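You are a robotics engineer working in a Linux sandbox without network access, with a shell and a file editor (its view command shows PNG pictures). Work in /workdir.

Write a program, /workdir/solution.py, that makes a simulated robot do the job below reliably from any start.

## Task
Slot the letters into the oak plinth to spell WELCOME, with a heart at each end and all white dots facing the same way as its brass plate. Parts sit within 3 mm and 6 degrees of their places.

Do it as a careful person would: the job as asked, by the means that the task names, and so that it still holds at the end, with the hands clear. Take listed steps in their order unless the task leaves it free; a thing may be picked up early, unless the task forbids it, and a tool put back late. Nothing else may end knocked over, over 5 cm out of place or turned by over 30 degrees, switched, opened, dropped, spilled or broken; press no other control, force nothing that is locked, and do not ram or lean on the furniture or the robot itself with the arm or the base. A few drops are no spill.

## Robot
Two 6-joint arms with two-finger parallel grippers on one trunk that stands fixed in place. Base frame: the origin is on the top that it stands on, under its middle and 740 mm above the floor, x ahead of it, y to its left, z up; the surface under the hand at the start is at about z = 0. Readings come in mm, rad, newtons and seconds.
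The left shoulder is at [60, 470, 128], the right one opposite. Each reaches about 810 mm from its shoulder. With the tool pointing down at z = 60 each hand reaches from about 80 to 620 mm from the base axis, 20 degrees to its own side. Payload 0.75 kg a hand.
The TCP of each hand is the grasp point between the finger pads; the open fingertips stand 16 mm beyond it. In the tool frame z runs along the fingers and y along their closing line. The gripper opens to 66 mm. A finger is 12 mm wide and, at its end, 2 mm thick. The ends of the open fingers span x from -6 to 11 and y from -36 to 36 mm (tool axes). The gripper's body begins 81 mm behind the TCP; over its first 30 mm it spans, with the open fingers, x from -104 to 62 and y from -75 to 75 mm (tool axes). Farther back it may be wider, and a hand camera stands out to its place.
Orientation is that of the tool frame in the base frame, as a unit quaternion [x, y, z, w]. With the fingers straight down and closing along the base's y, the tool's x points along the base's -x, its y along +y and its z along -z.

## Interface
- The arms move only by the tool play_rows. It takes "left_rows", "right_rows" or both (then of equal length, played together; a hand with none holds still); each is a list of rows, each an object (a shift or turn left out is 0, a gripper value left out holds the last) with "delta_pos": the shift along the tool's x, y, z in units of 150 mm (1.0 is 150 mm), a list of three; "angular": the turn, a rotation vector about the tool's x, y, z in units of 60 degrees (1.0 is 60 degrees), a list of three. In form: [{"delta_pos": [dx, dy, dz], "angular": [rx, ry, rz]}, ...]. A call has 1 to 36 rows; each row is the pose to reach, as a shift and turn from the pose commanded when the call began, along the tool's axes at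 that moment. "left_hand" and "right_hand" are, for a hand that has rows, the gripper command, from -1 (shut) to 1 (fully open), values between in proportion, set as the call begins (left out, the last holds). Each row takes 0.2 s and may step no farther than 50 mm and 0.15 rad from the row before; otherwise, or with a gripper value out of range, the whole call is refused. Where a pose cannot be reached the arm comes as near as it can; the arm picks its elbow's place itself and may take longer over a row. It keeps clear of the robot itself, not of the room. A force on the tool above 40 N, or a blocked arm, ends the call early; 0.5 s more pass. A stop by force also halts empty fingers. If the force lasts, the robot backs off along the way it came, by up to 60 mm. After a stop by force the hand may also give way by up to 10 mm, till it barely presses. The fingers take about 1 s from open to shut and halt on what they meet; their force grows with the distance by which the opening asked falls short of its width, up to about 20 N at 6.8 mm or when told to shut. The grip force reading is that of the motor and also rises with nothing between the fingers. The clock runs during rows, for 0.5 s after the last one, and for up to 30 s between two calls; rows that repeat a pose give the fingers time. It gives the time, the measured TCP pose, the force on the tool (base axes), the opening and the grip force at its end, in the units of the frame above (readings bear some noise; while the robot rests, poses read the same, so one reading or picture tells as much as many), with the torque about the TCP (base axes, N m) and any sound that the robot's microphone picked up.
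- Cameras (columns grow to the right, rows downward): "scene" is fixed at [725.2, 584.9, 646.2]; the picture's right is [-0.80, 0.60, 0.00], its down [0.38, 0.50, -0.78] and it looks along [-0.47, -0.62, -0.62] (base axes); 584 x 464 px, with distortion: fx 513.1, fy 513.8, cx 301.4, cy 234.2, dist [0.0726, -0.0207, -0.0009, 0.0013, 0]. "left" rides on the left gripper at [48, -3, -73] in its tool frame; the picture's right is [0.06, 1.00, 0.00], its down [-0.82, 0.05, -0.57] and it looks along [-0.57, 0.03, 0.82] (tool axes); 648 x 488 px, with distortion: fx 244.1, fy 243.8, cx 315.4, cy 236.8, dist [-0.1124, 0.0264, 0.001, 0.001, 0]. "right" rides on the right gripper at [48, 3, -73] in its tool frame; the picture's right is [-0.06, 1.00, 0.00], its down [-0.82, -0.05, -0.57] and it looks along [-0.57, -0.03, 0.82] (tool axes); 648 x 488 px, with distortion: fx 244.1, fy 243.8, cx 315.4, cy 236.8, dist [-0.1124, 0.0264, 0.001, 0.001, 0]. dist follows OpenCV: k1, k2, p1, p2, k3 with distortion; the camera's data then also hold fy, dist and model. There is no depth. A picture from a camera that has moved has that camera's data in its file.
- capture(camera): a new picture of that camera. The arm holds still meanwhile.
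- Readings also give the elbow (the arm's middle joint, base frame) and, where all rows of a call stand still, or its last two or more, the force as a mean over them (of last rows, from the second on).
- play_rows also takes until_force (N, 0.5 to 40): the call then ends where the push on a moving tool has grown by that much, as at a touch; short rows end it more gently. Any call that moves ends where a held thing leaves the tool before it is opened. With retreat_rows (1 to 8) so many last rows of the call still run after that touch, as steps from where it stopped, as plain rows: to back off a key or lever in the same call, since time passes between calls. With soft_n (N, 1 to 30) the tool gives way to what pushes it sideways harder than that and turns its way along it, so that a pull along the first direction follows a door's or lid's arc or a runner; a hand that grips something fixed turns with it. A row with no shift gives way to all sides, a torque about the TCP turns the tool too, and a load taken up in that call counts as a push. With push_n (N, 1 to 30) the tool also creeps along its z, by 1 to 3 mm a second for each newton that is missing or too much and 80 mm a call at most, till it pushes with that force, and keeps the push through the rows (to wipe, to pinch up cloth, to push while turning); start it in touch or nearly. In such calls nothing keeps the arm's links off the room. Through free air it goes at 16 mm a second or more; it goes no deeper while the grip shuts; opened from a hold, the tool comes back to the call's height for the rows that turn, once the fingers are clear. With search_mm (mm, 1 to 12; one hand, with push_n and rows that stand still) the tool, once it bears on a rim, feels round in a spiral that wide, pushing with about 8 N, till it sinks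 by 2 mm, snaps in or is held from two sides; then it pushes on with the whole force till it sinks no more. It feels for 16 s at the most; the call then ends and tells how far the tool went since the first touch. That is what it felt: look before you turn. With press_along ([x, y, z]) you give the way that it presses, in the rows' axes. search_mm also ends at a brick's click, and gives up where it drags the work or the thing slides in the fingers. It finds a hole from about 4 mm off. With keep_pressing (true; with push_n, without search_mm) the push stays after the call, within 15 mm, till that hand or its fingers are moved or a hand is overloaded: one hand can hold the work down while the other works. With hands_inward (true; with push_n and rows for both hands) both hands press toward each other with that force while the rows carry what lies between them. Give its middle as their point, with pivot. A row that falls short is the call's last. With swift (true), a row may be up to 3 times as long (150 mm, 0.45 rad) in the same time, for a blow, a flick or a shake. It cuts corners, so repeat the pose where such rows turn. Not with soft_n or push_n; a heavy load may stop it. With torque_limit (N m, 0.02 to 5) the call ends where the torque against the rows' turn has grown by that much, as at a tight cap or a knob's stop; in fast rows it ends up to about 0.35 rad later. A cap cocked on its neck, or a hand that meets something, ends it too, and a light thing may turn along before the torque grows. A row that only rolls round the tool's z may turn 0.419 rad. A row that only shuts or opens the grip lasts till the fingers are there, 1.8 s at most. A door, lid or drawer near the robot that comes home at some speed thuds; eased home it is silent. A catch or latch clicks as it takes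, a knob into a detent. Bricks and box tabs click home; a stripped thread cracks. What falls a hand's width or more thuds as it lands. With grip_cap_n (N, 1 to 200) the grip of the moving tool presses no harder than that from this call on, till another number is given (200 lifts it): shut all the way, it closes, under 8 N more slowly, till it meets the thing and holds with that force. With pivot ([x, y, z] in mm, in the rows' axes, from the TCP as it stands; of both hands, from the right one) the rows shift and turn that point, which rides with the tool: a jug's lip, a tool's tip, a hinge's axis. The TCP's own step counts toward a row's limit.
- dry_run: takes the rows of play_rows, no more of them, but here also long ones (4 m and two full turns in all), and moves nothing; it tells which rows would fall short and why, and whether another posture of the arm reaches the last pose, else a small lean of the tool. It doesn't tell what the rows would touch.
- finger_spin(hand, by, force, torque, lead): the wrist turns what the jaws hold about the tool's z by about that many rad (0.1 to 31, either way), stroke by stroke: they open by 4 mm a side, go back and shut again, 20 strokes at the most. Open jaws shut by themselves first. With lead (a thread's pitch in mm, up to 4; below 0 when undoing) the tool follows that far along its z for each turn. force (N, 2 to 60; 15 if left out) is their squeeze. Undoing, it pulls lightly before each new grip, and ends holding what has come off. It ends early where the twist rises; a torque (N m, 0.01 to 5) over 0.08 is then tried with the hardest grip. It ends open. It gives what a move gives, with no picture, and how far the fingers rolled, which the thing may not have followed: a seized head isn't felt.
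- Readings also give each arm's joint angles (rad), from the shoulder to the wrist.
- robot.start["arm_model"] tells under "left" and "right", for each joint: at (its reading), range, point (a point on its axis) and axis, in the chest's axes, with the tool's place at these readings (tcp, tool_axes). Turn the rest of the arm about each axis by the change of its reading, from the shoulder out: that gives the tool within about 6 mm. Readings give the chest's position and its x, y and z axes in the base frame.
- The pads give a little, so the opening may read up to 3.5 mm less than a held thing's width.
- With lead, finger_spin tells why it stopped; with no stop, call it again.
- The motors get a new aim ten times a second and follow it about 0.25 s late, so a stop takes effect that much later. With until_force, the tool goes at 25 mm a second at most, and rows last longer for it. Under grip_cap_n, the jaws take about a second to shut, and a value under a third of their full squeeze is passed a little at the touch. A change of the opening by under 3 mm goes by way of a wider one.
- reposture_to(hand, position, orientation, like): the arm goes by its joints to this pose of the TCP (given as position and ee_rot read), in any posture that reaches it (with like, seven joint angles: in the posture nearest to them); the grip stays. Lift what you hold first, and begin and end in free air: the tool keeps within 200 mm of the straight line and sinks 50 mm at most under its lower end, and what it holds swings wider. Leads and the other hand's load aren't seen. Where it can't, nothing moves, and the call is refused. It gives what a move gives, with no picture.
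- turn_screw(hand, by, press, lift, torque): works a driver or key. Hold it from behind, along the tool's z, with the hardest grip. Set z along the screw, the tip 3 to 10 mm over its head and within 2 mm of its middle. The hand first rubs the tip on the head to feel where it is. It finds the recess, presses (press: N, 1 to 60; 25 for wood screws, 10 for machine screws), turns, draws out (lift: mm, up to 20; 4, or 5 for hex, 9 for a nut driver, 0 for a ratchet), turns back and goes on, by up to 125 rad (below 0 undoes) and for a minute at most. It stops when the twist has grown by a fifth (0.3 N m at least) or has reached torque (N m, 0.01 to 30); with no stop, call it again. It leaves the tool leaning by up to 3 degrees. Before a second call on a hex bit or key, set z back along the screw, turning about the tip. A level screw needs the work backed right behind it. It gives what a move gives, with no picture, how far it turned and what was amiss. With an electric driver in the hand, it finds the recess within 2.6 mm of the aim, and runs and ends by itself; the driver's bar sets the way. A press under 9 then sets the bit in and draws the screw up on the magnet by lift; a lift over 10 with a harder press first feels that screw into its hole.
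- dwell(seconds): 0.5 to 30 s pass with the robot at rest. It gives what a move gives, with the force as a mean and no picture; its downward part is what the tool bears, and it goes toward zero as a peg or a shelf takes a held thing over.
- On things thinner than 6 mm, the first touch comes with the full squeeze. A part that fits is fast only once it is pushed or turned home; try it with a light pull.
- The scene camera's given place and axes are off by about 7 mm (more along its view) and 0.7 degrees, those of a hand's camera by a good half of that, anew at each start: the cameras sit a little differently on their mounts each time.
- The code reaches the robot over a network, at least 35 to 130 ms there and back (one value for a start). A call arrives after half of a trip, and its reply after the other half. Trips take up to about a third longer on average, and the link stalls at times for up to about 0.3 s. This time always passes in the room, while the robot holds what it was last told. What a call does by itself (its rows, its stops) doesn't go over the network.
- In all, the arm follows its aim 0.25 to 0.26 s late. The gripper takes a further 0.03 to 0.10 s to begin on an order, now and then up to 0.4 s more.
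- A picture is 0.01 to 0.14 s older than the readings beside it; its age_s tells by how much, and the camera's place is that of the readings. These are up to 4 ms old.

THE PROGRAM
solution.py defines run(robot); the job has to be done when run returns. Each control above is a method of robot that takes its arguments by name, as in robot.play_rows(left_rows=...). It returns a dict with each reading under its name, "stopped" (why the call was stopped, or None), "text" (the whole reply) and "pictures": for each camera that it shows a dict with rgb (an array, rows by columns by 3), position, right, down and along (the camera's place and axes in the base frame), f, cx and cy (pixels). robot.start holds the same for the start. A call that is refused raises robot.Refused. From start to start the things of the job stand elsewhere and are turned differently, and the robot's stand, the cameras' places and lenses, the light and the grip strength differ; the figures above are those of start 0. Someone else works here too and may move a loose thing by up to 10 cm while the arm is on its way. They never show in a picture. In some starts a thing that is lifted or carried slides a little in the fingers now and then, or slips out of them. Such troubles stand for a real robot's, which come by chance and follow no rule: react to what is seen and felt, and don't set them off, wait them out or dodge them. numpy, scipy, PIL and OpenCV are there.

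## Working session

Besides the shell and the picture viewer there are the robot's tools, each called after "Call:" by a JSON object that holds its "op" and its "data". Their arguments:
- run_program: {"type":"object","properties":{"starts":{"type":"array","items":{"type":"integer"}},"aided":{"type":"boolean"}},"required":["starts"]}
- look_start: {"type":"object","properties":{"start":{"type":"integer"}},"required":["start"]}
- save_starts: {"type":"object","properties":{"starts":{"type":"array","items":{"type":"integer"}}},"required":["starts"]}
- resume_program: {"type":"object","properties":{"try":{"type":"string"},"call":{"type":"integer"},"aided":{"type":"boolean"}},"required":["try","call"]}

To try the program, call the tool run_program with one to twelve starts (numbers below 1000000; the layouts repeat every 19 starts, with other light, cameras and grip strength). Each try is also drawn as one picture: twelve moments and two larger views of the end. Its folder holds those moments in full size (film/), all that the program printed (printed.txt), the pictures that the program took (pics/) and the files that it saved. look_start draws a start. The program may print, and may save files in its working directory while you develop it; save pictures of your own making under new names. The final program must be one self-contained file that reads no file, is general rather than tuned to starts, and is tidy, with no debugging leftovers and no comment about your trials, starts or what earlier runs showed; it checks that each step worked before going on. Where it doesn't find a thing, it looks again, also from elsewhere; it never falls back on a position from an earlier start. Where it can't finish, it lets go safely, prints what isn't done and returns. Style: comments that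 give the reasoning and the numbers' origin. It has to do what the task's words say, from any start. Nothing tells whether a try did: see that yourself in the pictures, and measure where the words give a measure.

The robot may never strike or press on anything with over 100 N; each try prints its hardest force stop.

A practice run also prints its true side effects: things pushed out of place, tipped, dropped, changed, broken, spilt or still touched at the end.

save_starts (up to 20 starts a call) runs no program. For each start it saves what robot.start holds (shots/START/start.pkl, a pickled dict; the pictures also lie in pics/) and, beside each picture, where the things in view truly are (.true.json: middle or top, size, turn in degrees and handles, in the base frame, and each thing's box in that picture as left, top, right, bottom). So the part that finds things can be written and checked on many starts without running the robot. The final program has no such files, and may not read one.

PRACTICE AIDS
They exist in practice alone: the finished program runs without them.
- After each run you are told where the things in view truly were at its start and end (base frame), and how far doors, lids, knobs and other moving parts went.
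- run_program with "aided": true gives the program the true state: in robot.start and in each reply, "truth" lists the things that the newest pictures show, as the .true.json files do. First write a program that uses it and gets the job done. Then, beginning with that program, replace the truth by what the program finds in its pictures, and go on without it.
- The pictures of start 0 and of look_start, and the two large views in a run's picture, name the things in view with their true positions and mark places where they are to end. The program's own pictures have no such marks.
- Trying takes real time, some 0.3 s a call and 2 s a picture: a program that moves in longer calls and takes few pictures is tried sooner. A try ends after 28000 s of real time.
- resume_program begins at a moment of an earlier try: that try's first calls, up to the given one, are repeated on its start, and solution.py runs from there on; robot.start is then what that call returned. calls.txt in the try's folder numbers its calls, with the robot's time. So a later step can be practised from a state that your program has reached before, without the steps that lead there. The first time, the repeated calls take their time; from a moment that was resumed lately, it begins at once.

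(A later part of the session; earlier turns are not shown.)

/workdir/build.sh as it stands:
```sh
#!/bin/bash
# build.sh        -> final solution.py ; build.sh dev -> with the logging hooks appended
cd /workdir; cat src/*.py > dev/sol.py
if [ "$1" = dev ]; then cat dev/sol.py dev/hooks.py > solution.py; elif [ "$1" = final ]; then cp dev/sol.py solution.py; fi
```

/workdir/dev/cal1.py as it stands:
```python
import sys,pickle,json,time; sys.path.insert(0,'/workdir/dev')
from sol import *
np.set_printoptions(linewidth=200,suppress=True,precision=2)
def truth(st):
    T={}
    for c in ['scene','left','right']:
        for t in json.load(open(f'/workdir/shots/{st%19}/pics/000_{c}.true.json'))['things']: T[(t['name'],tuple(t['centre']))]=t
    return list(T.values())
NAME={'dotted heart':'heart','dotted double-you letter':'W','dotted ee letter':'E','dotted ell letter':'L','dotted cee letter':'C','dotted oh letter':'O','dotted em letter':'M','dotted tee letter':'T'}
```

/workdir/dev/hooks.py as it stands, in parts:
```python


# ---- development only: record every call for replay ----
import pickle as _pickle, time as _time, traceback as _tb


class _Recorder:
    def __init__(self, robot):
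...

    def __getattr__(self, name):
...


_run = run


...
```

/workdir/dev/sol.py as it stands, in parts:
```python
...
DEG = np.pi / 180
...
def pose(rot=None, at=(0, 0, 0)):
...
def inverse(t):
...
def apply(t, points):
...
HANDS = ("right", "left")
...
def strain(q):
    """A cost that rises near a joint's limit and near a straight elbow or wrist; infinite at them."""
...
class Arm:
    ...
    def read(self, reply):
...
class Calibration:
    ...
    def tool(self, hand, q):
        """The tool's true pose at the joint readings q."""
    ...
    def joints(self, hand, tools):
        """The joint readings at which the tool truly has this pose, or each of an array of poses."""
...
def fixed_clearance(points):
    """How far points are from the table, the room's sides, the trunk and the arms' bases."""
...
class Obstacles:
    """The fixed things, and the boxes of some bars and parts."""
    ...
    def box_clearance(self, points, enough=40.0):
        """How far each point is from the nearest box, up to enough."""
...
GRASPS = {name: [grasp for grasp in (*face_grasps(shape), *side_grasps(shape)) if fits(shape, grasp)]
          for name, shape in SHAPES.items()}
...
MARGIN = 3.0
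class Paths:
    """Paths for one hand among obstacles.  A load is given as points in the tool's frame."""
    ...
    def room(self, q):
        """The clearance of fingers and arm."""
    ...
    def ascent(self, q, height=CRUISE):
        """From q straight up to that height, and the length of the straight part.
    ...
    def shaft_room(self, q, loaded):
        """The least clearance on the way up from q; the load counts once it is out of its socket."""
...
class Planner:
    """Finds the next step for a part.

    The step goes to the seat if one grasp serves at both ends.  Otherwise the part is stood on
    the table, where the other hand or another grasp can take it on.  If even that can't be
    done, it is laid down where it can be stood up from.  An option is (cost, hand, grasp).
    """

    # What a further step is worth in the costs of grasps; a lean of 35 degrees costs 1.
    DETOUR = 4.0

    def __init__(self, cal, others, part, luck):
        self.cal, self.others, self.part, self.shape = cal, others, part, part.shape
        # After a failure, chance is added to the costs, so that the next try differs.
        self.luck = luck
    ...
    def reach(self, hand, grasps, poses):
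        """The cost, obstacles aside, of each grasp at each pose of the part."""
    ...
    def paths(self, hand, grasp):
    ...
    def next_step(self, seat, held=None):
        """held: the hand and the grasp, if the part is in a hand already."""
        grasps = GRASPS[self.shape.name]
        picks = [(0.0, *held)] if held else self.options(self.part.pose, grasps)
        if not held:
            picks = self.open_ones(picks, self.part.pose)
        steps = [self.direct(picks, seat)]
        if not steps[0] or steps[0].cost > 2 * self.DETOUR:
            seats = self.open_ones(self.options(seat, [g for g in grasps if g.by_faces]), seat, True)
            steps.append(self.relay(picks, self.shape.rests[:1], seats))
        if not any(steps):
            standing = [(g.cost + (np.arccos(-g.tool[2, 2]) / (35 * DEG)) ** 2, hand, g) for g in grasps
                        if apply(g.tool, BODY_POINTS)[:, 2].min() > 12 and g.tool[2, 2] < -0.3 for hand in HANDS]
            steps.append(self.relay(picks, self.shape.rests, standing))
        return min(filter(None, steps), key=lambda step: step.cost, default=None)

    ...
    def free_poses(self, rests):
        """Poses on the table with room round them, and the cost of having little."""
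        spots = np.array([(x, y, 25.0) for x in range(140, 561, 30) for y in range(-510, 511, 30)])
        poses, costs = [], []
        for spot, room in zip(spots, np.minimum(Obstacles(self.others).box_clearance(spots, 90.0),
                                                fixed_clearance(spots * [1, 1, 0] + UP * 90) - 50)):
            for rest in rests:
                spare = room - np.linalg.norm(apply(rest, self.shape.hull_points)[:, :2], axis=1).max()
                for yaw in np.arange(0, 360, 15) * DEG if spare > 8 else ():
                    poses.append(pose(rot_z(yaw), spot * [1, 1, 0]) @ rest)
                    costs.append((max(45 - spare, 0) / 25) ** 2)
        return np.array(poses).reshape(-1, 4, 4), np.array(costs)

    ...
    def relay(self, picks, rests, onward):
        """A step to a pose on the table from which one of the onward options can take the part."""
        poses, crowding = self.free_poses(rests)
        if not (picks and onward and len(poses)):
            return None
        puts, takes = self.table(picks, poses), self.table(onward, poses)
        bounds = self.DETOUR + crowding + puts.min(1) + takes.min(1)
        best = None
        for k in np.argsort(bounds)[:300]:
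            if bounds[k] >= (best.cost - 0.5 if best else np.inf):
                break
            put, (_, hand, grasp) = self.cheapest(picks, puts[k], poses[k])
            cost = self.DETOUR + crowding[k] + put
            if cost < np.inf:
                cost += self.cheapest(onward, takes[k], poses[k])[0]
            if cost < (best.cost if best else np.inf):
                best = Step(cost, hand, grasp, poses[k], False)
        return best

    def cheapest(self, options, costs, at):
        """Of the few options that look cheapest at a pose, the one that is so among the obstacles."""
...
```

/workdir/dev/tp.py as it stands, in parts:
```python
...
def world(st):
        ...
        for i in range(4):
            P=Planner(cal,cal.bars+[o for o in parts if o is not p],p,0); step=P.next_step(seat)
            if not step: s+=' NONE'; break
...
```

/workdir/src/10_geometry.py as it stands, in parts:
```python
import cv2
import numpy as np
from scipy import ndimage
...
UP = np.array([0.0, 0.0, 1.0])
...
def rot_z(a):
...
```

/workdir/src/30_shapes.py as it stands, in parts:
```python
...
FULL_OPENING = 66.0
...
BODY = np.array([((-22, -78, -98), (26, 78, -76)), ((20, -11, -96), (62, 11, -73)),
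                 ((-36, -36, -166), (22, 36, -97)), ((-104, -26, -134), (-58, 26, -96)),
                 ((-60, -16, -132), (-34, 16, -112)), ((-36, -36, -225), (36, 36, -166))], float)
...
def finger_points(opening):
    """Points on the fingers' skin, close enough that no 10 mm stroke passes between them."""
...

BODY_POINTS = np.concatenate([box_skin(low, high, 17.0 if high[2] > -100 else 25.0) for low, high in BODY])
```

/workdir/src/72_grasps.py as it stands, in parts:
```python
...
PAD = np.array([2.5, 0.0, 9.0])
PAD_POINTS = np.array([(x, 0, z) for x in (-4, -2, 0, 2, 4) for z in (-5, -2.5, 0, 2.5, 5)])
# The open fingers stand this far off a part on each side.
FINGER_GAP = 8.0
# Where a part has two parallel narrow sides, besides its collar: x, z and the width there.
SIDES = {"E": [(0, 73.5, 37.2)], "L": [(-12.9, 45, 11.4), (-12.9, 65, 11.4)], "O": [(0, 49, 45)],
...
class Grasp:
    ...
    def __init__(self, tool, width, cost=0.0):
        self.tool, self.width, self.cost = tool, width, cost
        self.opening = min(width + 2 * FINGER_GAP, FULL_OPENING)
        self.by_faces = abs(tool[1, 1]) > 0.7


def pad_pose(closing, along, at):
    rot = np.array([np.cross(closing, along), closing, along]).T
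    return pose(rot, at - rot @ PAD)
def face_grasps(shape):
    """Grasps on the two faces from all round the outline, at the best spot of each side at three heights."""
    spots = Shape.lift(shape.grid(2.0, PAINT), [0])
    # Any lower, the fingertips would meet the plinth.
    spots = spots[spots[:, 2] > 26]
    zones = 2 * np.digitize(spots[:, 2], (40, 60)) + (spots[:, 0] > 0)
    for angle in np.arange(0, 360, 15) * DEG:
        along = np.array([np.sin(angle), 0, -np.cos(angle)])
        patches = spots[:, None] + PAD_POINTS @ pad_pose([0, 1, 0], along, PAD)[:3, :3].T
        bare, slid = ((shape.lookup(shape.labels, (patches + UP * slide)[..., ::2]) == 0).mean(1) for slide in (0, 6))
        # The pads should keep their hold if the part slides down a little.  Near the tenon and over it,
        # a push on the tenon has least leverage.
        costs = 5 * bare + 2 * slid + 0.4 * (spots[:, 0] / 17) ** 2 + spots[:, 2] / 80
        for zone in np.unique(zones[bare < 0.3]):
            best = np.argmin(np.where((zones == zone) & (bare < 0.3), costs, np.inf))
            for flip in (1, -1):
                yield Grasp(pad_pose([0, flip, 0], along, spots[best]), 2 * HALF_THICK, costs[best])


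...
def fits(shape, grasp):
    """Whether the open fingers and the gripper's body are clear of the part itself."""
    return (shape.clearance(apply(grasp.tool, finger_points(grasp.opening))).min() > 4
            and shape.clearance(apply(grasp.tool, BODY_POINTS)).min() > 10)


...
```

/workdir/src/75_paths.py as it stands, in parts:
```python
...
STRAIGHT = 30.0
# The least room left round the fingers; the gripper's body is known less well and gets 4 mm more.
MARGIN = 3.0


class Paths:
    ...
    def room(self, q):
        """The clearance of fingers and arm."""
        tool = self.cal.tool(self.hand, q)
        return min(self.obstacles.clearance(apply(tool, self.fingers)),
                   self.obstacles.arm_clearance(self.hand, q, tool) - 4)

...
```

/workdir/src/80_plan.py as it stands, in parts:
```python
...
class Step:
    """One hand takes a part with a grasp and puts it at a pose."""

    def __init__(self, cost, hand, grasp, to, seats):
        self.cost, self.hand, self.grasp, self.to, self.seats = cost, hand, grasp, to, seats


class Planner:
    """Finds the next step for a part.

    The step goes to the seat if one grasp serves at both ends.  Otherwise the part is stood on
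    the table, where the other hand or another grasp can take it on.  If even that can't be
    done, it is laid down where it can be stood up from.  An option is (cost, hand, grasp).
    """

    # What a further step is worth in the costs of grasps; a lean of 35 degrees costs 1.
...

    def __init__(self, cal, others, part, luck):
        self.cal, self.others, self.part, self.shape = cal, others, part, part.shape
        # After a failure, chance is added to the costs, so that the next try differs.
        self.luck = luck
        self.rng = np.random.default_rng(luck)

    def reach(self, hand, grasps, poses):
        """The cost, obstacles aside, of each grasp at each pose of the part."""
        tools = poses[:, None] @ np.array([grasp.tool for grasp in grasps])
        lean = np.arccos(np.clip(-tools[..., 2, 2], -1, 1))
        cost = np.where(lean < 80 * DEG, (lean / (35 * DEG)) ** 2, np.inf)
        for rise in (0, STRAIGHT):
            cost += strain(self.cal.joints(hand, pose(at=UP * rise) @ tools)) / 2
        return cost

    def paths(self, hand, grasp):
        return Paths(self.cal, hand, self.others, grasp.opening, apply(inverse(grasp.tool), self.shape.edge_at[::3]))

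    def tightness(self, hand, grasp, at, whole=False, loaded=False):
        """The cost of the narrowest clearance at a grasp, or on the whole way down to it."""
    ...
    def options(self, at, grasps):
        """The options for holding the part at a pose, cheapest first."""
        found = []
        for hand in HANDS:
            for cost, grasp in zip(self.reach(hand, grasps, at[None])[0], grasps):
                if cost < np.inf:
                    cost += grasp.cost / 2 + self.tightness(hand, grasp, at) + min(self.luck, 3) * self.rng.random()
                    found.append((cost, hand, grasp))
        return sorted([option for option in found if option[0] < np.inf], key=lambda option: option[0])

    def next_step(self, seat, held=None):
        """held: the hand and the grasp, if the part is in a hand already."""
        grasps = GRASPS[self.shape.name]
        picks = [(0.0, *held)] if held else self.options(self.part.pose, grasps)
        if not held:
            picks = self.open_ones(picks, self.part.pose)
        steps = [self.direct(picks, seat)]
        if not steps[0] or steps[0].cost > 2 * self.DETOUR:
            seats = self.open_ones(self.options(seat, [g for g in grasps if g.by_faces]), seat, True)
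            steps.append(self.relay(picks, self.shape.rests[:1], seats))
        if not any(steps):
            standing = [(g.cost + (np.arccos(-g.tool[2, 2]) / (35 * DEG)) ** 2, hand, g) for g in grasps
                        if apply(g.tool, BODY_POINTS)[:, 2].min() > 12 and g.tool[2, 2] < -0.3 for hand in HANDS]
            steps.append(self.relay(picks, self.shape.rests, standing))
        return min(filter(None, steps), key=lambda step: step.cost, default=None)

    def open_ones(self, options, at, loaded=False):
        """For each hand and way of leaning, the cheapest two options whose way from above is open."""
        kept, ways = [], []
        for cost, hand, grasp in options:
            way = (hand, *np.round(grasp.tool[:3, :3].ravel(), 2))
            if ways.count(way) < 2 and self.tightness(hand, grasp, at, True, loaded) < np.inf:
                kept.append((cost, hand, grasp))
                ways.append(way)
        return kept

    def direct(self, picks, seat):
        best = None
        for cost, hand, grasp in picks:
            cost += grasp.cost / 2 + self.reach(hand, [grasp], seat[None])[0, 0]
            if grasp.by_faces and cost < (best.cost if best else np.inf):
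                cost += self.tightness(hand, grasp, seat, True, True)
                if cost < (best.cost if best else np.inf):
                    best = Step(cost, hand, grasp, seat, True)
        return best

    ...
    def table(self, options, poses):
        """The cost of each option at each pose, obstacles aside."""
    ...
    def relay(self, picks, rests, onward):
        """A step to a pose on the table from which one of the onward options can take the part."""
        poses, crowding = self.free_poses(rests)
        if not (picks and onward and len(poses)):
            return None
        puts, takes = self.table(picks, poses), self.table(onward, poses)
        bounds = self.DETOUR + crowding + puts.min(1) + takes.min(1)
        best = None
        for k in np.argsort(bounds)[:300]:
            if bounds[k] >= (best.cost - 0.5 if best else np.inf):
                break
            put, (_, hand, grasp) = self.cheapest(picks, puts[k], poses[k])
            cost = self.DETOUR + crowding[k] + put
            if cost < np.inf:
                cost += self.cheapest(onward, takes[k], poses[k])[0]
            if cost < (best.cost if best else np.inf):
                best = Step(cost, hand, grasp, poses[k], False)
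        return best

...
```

```bash
cd /workdir && python3 - <<'E'
def sub(f,a,b):
    s=open(f).read(); assert a in s,(f,a); open(f,'w').write(s.replace(a,b))
sub('src/72_grasps.py','''at the best spot of each side at three heights."""''','''at the best spot in each of nine zones."""''')
sub('src/72_grasps.py',"zones = 2 * np.digitize(spots[:, 2], (40, 60)) + (spots[:, 0] > 0)","zones = 3 * np.digitize(spots[:, 2], (40, 60)) + np.digitize(spots[:, 0], (-12, 12))")
sub('src/72_grasps.py','''# The open fingers stand this far off a part on each side.
FINGER_GAP = 8.0
''','''# The open fingers stand this far off a part on each side: as a rule, and where things are crowded.
WIDE_GAP, NARROW_GAP = 8.0, 4.5
''')
sub('src/72_grasps.py','''        self.opening = min(width + 2 * FINGER_GAP, FULL_OPENING)
        self.by_faces = abs(tool[1, 1]) > 0.7
''','''        self.by_faces = abs(tool[1, 1]) > 0.7

    def opening(self, finger_gap):
        return min(self.width + 2 * finger_gap, FULL_OPENING)
''')
sub('src/72_grasps.py',"finger_points(grasp.opening))).min() > 4","finger_points(grasp.opening(WIDE_GAP)))).min() > 4")
sub('src/30_shapes.py','''for low, high in BODY])
''','''for low, high in BODY])
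# The gripper's outermost points as seen from the side; the lowest of them tells its height over the table.
OUTPOSTS = np.array([(-2, 0, 16), (8, 0, 16), (62, 0, -73), (-104, 0, -96)], float)
''')
sub('src/80_plan.py','''        cost = np.where(lean < 80 * DEG, (lean / (35 * DEG)) ** 2, np.inf)
''','''        heights = tools[..., 2, :3] @ OUTPOSTS.T + tools[..., 2, 3:]
        clear = np.all(heights > MARGIN + np.array([0, 0, 4, 4]), -1) & (lean < 80 * DEG)
        cost = np.where(clear, (lean / (35 * DEG)) ** 2, np.inf)
''')
sub('src/80_plan.py','''    def __init__(self, cost, hand, grasp, to, seats):
        self.cost, self.hand, self.grasp, self.to, self.seats = cost, hand, grasp, to, seats
''','''    def __init__(self, cost, hand, grasp, opening, to, seats):
        self.cost, self.hand, self.grasp, self.opening, self.to, self.seats = cost, hand, grasp, opening, to, seats
''')
sub('src/80_plan.py','''    def __init__(self, cal, others, part, luck):
        self.cal, self.others, self.part, self.shape = cal, others, part, part.shape
''','''    def __init__(self, cal, others, part, finger_gap, luck):
        self.cal, self.others, self.part, self.shape = cal, others, part, part.shape
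        self.finger_gap = finger_gap
''')
sub('src/80_plan.py','''        return Paths(self.cal, hand, self.others, grasp.opening, apply(inverse(grasp.tool), self.shape.edge_at[::3]))
''','''        return Paths(self.cal, hand, self.others, grasp.opening(self.finger_gap),
                     apply(inverse(grasp.tool), self.shape.edge_at[::3]))
''')
sub('src/80_plan.py',"Step(cost, hand, grasp, seat, True)","Step(cost, hand, grasp, grasp.opening(self.finger_gap), seat, True)")
sub('src/80_plan.py',"Step(cost, hand, grasp, poses[k], False)","Step(cost, hand, grasp, grasp.opening(self.finger_gap), poses[k], False)")
sub('src/80_plan.py','''            standing = [(g.cost + (np.arccos(-g.tool[2, 2]) / (35 * DEG)) ** 2, hand, g) for g in grasps
                        if apply(g.tool, BODY_POINTS)[:, 2].min() > 12 and g.tool[2, 2] < -0.3 for hand in HANDS]
            steps.append(self.relay(picks, self.shape.rests, standing))
''','''            standing = [(g.cost / 2 + (np.arccos(-g.tool[2, 2]) / (35 * DEG)) ** 2, hand, g) for g in grasps
                        if apply(g.tool, OUTPOSTS[2:])[:, 2].min() > 12 and g.tool[2, 2] < -0.3 for hand in HANDS]
            steps.append(self.relay(picks, self.shape.rests, few(standing)))
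''')
sub('src/80_plan.py','''        if not held:
            picks = self.open_ones(picks, self.part.pose)
''','''        if not held:
            picks = few(picks, lambda *option: self.tightness(*option, self.part.pose, True) < np.inf)
''')
sub('src/80_plan.py','''            seats = self.open_ones(self.options(seat, [g for g in grasps if g.by_faces]), seat, True)
''','''            seats = few(self.options(seat, [grasp for grasp in grasps if grasp.by_faces]),
                        lambda *option: self.tightness(*option, seat, True, True) < np.inf)
''')
s=open('src/80_plan.py').read()
i=s.index('    def open_ones'); j=s.index('    def direct')
s=s[:i]+s[j:]
s=s.replace('''class Planner:''','''def few(options, works=lambda hand, grasp: True):
    """Thins options out to the cheapest that works for each hand, way of leaning and height on the part."""
    kept = {}
    for cost, hand, grasp in sorted(options, key=lambda option: option[0]):
        kind = (hand, apply(grasp.tool, PAD)[2] // 20, *np.round(grasp.tool[:3, :3].ravel(), 2))
        if kind not in kept and works(hand, grasp):
            kept[kind] = (cost, hand, grasp)
    return list(kept.values())


class Planner:''')
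s=s.replace('''        return sorted([option for option in found if option[0] < np.inf], key=lambda option: option[0])''','''        return [option for option in found if option[0] < np.inf]''').replace('at a pose, cheapest first."""','at a pose."""')
open('src/80_plan.py','w').write(s)
sub('dev/tp.py',"P=Planner(cal,cal.bars+[o for o in parts if o is not p],p,0); step=P.next_step(seat)","O=cal.bars+[o for o in parts if o is not p]; step=Planner(cal,O,p,WIDE_GAP,0).next_step(seat)\n            if not step: step=Planner(cal,O,p,NARROW_GAP,0).next_step(seat); s+=' NARROW'")
E
./build.sh; cd dev; export OMP_NUM_THREADS=1; cat > tpall.sh <<'E'
export OMP_NUM_THREADS=1
(python3 tp.py 0 1 2 3 4 5 6 7 8 9 > /tmp/a.txt &  python3 tp.py 10 11 12 13 14 15 16 17 18 > /tmp/b.txt; wait); cat /tmp/a.txt /tmp/b.txt | sed 's/ | /\n   /g' | grep -E "^[0-9]|NONE|NARROW|LYING|lean[5-9]|B|>[5-9]" | sed 's/  */ /g' | tr '\n' '|' | sed 's/|\([0-9]\)/\n\1/g'
E
bash tpall.sh
```

```text
0 14 s M: rAz43 lean45>45 c4.1
1 10 s M: rAz45 lean15>15 c1.3
2 9 s L: lAz41 lean45>45 c4.7
3 22 s M: rAz45 lean15>15 c1.3| E: lBz74 lean15>75 c13.5 @200,150; lAz41 lean0>0 c0.9| O: NARROW NONE| E: rBz74 lean44>45 c11.7 @470,-450; rAz41 lean0>0 c0.8
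4 20 s O: NARROW NONE
5 13 s E: lAz45 lean30>30 c3.0| L: lBz65 lean45>45 c12.1 @260,30; rAz41 lean0>0 c1.1| W: lAz31 lean28>60 c10.4 @200,-120; rAz31 lean0>0 c0.8| E: rAz27 lean35>60 c13.5 @200,60; rAz41 lean0>0 c1.2
6 13 s E: lBz74 lean45>45 c14.4 @200,180; lAz45 lean30>30 c2.3
7 13 s M: rAz43 lean0>0 c9.4 @230,-330; rAz61 lean30>30 c3.2
8 8 s O: lAz45 lean0>0 c1.1
9 11 s M: rAz45 lean30>30 c2.6
10 20 s M: rAz45 lean30>30 c2.9| heart: NARROW NONE| L: lBz65 lean15>75 c13.4 @230,-30; rAz41 lean0>0 c0.8
11 7 s M: rAz59 lean45>45 c5.0| C: NARROW NONE| heart: rAz37 lean14>75 c5.8
12 15 s M: rAz45 lean30>30 c2.4
13 9 s O: rAz37 lean15>15 c1.4
14 21 s O: lAz45 lean0>0 c1.4| heart: NARROW NONE
15 14 s O: rAz37 lean15>15 c2.3
16 8 s M: rAz43 lean0>0 c1.0
17 8 s O: rAz45 lean0>0 c1.1| E: rAz47 lean60>60 c6.8
18 10 s E: lAz47 lean45>45 c4.6|
```

```bash
cd /workdir/dev && cat > t4.py <<'E'
from tp import *
for st,name in ((3,'O'),(10,'heart'),(14,'heart')):
    cal,bars,parts=world(st); p=[p for p in parts if p.shape.name==name and p.pose[2,2]<.9][0]
    P=Planner(cal,cal.bars+[o for o in parts if o is not p],p,8,0); grasps=GRASPS[name]
    o=P.options(p.pose,grasps); k=few(o,lambda *x:P.tightness(*x,p.pose,True)<np.inf)
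    print(st,name,len(o),len(k))
    standing = few([(g.cost / 2 + (np.arccos(-g.tool[2, 2]) / (35 * DEG)) ** 2, hand, g) for g in grasps if apply(g.tool, OUTPOSTS[2:])[:, 2].min() > 12 and g.tool[2, 2] < -0.3 for hand in HANDS])
    poses,cr=P.free_poses(p.shape.rests); print(len(poses),len(standing),[r[2,:3].round(2) for r in p.shape.rests])
    if not k:
        for g in grasps:
            t=p.pose@g.tool
            if t[2,2]<-.99 and g.by_faces: print(apply(g.tool,PAD),[(P.reach(h,[g],p.pose[None])[0,0], P.paths(h,g).room(cal.joints(h,t))) for h in HANDS])
        continue
    puts,takes=P.table(k,poses),P.table(standing,poses); b=cr+puts.min(1)+takes.min(1); 
    for j in np.argsort(b)[:3]:
        print(b[j],poses[j][:3,3],P.cheapest(k,puts[j],poses[j])[0],P.cheapest(standing,takes[j],poses[j])[0])
        c,h,g=k[np.argmin(puts[j])]; pa=P.paths(h,g); q=cal.joints(h,poses[j]@g.tool); print(pa.room(q),pa.shaft_room(q,False),pa.ascent(q)[1])
E
python3 t4.py | sed 's/np.float64//g'
```

```text
3 O 74 49
5640 224 [array([0., 0., 1.]), array([0., 1., 0.]), array([ 0., -1.,  0.]), array([-1.  ,  0.  , -0.06]), array([ 1.  ,  0.  , -0.06])]
inf [ 140. -270.    0.] inf 0.9625
-75.50000000000004 -75.50000000000004 120.0
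inf [ 140. -270.    0.] inf 0.9625
-75.49999999999997 -75.49999999999997 70.0
inf [ 140. -270.    0.] inf 0.9625
-75.49999999999997 -75.49999999999997 30.0
10 heart 20 20
10896 188 [array([0., 0., 1.]), array([0., 1., 0.]), array([ 0., -1.,  0.]), array([-0.,  0., -1.]), array([1.  , 0.  , 0.01]), array([0.78, 0.  , 0.62]), array([-0.78,  0.  ,  0.62]), array([-1.  ,  0.  ,  0.01])]
inf [ 140. -270.    0.] inf 0.33888408304498274Traceback (most recent call last):
  File "/workdir/dev/t4.py", line 17, in <module>
    c,h,g=k[np.argmin(puts[j])]; pa=P.paths(h,g); q=cal.joints(h,poses[j]@g.tool); print(pa.room(q),pa.shaft_room(q,False),pa.ascent(q)[1])
                                                                                                    ~~~~~~~~~~~~~^^^^^^^^^
  File "/workdir/dev/sol.py", line 1473, in shaft_room
    path, straight = self.ascent(q)
                     ~~~~~~~~~~~^^^
  File "/workdir/dev/sol.py", line 1462, in ascent
    rises = np.arange(0, height - self.lowest(q) + 10, 10.0)
ValueError: arange: cannot compute length
```

```bash
cd /workdir/dev && cat > t4.py <<'E'
from tp import *
for st,name in ((3,'O'),):
    cal,bars,parts=world(st); p=[p for p in parts if p.shape.name==name and p.pose[2,2]<.9][0]
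    P=Planner(cal,cal.bars+[o for o in parts if o is not p],p,8,0); grasps=GRASPS[name]
    o=P.options(p.pose,grasps); k=few(o,lambda *x:P.tightness(*x,p.pose,True)<np.inf)
    standing = few([(g.cost / 2 + (np.arccos(-g.tool[2, 2]) / (35 * DEG)) ** 2, hand, g) for g in grasps if apply(g.tool, OUTPOSTS[2:])[:, 2].min() > 12 and g.tool[2, 2] < -0.3 for hand in HANDS])
    for r in p.shape.rests:
        poses,cr=P.free_poses([r]); print(r[2].round(2),len(poses))
        if len(poses):
            puts,takes=P.table(k,poses),P.table(standing,poses); print(puts.min(),takes.min())
    print(sorted({(round(np.arctan2(g.tool[0,2],-g.tool[2,2])/DEG),*apply(g.tool,PAD)[::2].round()) for c,h,g in k}))
    print(sorted({(round(np.arctan2(g.tool[0,2],-g.tool[2,2])/DEG),*apply(g.tool,PAD)[::2].round()) for c,h,g in standing if g.by_faces}))
E
python3 t4.py | sed 's/np.float64//g'
```

```text
[ 0.  0.  1. -0.] 5640
inf 0.9625
[0. 1. 0. 9.] 0
[ 0. -1.  0.  9.] 0
[-1.    0.   -0.06 25.09] 0
[ 1.    0.   -0.06 25.07] 0
[(-150, (13.0), (63.0)), (-150, (15.0), (37.0)), (-150, (15.0), (59.0)), (-135, (11.0), (67.0)), (-135, (13.0), (61.0)), (-135, (15.0), (35.0)), (-135, (15.0), (41.0)), (-120, (13.0), (33.0)), (-120, (13.0), (63.0)), (-120, (17.0), (49.0)), (-105, (13.0), (61.0)), (-105, (15.0), (37.0)), (-105, (17.0), (45.0)), (-90, (15.0), (35.0)), (-90, (17.0), (47.0)), (-75, (7.0), (27.0)), (-75, (15.0), (41.0))]
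[(-60, (-17.0), (47.0)), (-60, (-13.0), (61.0)), (-60, (9.0), (29.0)), (-45, (-13.0), (61.0)), (-45, (13.0), (33.0)), (-45, (15.0), (41.0)), (-30, (-15.0), (61.0)), (-30, (15.0), (37.0)), (-30, (17.0), (43.0)), (-15, (-13.0), (63.0)), (-15, (15.0), (37.0)), (-15, (17.0), (45.0)), (0, (-17.0), (45.0)), (0, (-15.0), (37.0)), (0, (13.0), (61.0)), (15, (-17.0), (43.0)), (15, (-15.0), (37.0)), (15, (13.0), (63.0)), (30, (-17.0), (43.0)), (30, (-15.0), (37.0)), (30, (13.0), (63.0)), (45, (-15.0), (41.0)), (45, (-11.0), (31.0)), (45, (13.0), (61.0)), (60, (-17.0), (45.0)), (60, (-9.0), (29.0)), (60, (9.0), (69.0))]
```

```bash
cd /workdir && cat > src/80_plan.py <<'E'
# ---------------------------------------------------------------------------
# Planning how a part gets to its socket.  An option is (cost, hand, grasp).
# ---------------------------------------------------------------------------

Step = namedtuple("Step", "cost hand grasp opening to seats")


def leaning(tools):
    """The cost of the tool's lean, 1 at 35 degrees; infinite where the gripper would touch the table."""
    lean = np.arccos(np.clip(-tools[..., 2, 2], -1, 1))
    heights = tools[..., 2, :3] @ OUTPOSTS.T + tools[..., 2, 3:]
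    clear = np.all(heights > MARGIN + np.array([0, 0, BODY_DOUBT, BODY_DOUBT]), -1) & (lean < 80 * DEG)
    return np.where(clear, (lean / (35 * DEG)) ** 2, np.inf)


class Planner:
    """Finds the next step for a part.

    The step goes to the seat if one grasp serves at both ends.  Otherwise the part is stood on
    the table, where the other hand or another grasp can take it on.  If even that can't be
    done, it is laid down where it can be stood up from.
    """

    # What a further step is worth in the costs of grasps.
    DETOUR = 4.0

    def __init__(self, cal, others, part, finger_gap, failures):
        self.cal, self.others, self.part, self.shape = cal, others, part, part.shape
        self.finger_gap = finger_gap
        # After a failure, chance is added to the costs, so that the next try differs.
        self.chance, self.rng = min(failures, 3), np.random.default_rng(failures)

    def next_step(self, seat, held=None):
        """held: the hand and the grasp, if the part is in a hand already."""
        grasps, upright = GRASPS[self.shape.name], self.shape.rests[0]
        source = None if held else self.part.pose
        picks = [(0.0, *held)] if held else self.options(source, grasps)
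        steps = [self.direct(picks, source, seat)]
        if not steps[0] or steps[0].cost > 2 * self.DETOUR:
            seatings = self.options(seat, [grasp for grasp in grasps if grasp.by_faces])
            steps.append(self.relay(picks, source, upright, seatings, seat))
        if not any(steps):
            standings = [(grasp.cost / 2 + leaning(grasp.tool), hand, grasp) for grasp in grasps for hand in HANDS]
            steps = [self.relay(picks, source, rest, standings, None) for rest in self.shape.rests]
        return min(filter(None, steps), key=lambda step: step.cost, default=None)

    def step(self, cost, hand, grasp, to, seats):
        return Step(cost, hand, grasp, grasp.opening(self.finger_gap), to, seats)

    def reach(self, hand, grasp, poses):
        """The cost, obstacles aside, of a grasp at a pose of the part or at each of an array of poses."""
        tools = poses @ grasp.tool
        return grasp.cost / 2 + leaning(tools) + sum(strain(self.cal.joints(hand, pose(at=UP * rise) @ tools)) / 2
                                                     for rise in (0, STRAIGHT))

    def tightness(self, hand, grasp, at, whole=True, loaded=False):
        """The cost of the narrowest clearance on the whole way down to a grasp, or only at its end."""
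        load = apply(inverse(grasp.tool), self.shape.edge_at[::3])
        paths = Paths(self.cal, hand, self.others, grasp.opening(self.finger_gap), load)
        q = self.cal.joints(hand, at @ grasp.tool)
        room = paths.room(q)
        if whole and room > MARGIN:
            room = paths.shaft_room(q, loaded)
        return (max(10 - room, 0) / 5) ** 2 if room > MARGIN else np.inf

    def options(self, at, grasps):
        found = []
        for grasp in grasps:
            for hand in HANDS if leaning(at @ grasp.tool) < np.inf else ():
                cost = self.reach(hand, grasp, at) + self.chance * self.rng.random()
                if cost < np.inf:
                    found.append((cost + self.tightness(hand, grasp, at, whole=False), hand, grasp))
        return [option for option in found if option[0] < np.inf]

    def direct(self, picks, source, seat):
        best = None
        bounds = [(cost + self.reach(hand, grasp, seat), hand, grasp) for cost, hand, grasp in picks if grasp.by_faces]
        for cost, hand, grasp in sorted(bounds, key=lambda option: option[0]):
            if cost < (best.cost if best else np.inf):
                cost += self.tightness(hand, grasp, seat, loaded=True)
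            if cost < (best.cost if best else np.inf) and (source is None or self.tightness(hand, grasp, source) < np.inf):
                best = self.step(cost, hand, grasp, seat, True)
        return best

    def shortlist(self, options, rest, end, loaded):
        """Of the options that serve on a rest and at their other end, the cheapest for each lean and height."""
        kept = {}
        for cost, hand, grasp in sorted(options, key=lambda option: option[0]):
            kind = (hand, apply(grasp.tool, PAD)[2] // 20, *np.round(grasp.tool[:3, :3].ravel(), 2))
            if kind not in kept and cost + leaning(rest @ grasp.tool) < np.inf:
                if end is None or self.tightness(hand, grasp, end, loaded=loaded) < np.inf:
                    kept[kind] = (cost, hand, grasp)
        return list(kept.values())

    def free_poses(self, rest):
        """Poses on the table with room round them, and the cost of having little."""
        spots = np.array([(x, y, 0.0) for x in range(140, 561, 30) for y in range(-510, 511, 30)])
        room = np.minimum(Obstacles(self.others).box_clearance(spots, 90.0), fixed_clearance(spots + 150 * UP) - 50)
        room -= np.linalg.norm(apply(rest, self.shape.hull_points)[:, :2], axis=1).max()
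        yaws = np.arange(0, 360, 15) * DEG
        poses = np.array([pose(rot_z(yaw), spot) for spot in spots[room > 8] for yaw in yaws]).reshape(-1, 4, 4)
        return poses @ rest, np.repeat((np.maximum(45 - room[room > 8], 0) / 25) ** 2, len(yaws))

    def relay(self, picks, source, rest, onward, seat):
        """A step to a pose on the table from which one of the onward options can take the part."""
        picks = self.shortlist(picks, rest, source, False)
        onward = self.shortlist(onward, rest, seat, True) if picks else []
        poses, crowding = self.free_poses(rest)
        if not (onward and len(poses)):
            return None
        puts, takes = (np.transpose([cost + self.reach(hand, grasp, poses) for cost, hand, grasp in options])
                       for options in (picks, onward))
        bounds = self.DETOUR + crowding + puts.min(1) + takes.min(1)
        best = None
        for k in np.argsort(bounds)[:300]:
            if bounds[k] >= (best.cost - 0.5 if best else np.inf):
                break
            cost, (_, hand, grasp) = self.cheapest(picks, puts[k], poses[k])
            if cost < np.inf:
                cost += self.DETOUR + crowding[k] + self.cheapest(onward, takes[k], poses[k])[0]
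            if cost < (best.cost if best else np.inf):
                best = self.step(cost, hand, grasp, poses[k], False)
        return best

    def cheapest(self, options, bounds, at):
        """Of the few options that look cheapest at a pose, the one that is so among the obstacles, and its cost."""
        least, best = np.inf, options[0]
        for k in np.argsort(bounds)[:8]:
            cost = bounds[k] + self.tightness(*options[k][1:], at) if bounds[k] < least - 0.3 else np.inf
            if cost < least:
                least, best = cost, options[k]
        return least, best


E
python3 - <<'E'
def sub(f,a,b):
    s=open(f).read(); assert a in s,(f,a); open(f,'w').write(s.replace(a,b))
sub('src/10_geometry.py','import cv2\n','from collections import namedtuple\n\nimport cv2\n')
sub('src/75_paths.py','''# The least room left round the fingers; the gripper's body is known less well and gets 4 mm more.
MARGIN = 3.0
''','''# The least room left round the fingers, and how much more the gripper's body gets, as it is known less well.
MARGIN, BODY_DOUBT = 3.0, 4.0
''')
sub('src/75_paths.py',"q, tool) - 4)","q, tool) - BODY_DOUBT)")
E
./build.sh; cd dev; bash tpall.sh
```

```text
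0 9 s M: rAz43 lean45>45 c4.1
1 6 s M: rAz45 lean15>15 c1.3
2 4 s L: lAz41 lean45>45 c4.7
3 13 s M: rAz45 lean15>15 c1.3| E: lBz74 lean15>75 c12.0 @530,300; lAz41 lean0>0 c0.9| O: lAz35 lean2>3 c10.2 @376,460 LYING; lAz33 lean48>45 c9.7 @170,60; rAz45 lean0>0 c1.1| E: rBz74 lean44>45 c10.2 @560,-510; rAz41 lean0>0 c0.8
4 8 s O: lAz37 lean12>12 c10.6 @340,446 LYING; lAz37 lean33>60 c5.3
5 7 s E: lAz45 lean30>30 c3.0| L: lBz65 lean45>45 c10.6 @170,-120; rAz41 lean0>0 c1.1| W: lAz31 lean28>60 c8.8 @230,60; rAz31 lean0>0 c0.8| E: rAz27 lean35>60 c12.0 @140,-270; rAz41 lean0>0 c1.2
6 8 s E: lBz74 lean45>45 c12.9 @320,450; lAz45 lean30>30 c2.3
7 9 s M: rAz43 lean0>0 c7.9 @170,-150; rAz57 lean30>30 c3.1
8 4 s O: lAz45 lean0>0 c1.1
9 6 s M: rAz45 lean30>30 c2.6
10 10 s M: rAz57 lean30>30 c2.8| heart: rAz39 lean1>39 c7.7 @536,-486 LYING; rAz41 lean21>30 c7.6 @260,30; lAz41 lean30>30 c2.1| L: lBz65 lean15>75 c11.9 @230,30; rAz41 lean0>0 c0.8
11 4 s M: rAz59 lean45>45 c5.0| C: NARROW NONE| heart: rAz37 lean14>75 c5.8
12 9 s M: rAz45 lean30>30 c2.4
13 4 s O: rAz37 lean15>15 c1.4
14 22 s O: lAz45 lean0>0 c1.4| heart: rBz48 lean0>0 c12.7 @167,-256 LYING; rBz48 lean45>45 c10.4 @440,-390; rAz41 lean0>0 c0.9
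15 8 s O: rAz37 lean15>15 c2.3
16 5 s M: rAz43 lean0>0 c1.0
17 4 s O: rAz45 lean0>0 c1.1| E: rAz47 lean60>60 c6.8
18 5 s E: lAz47 lean45>45 c4.6|
```

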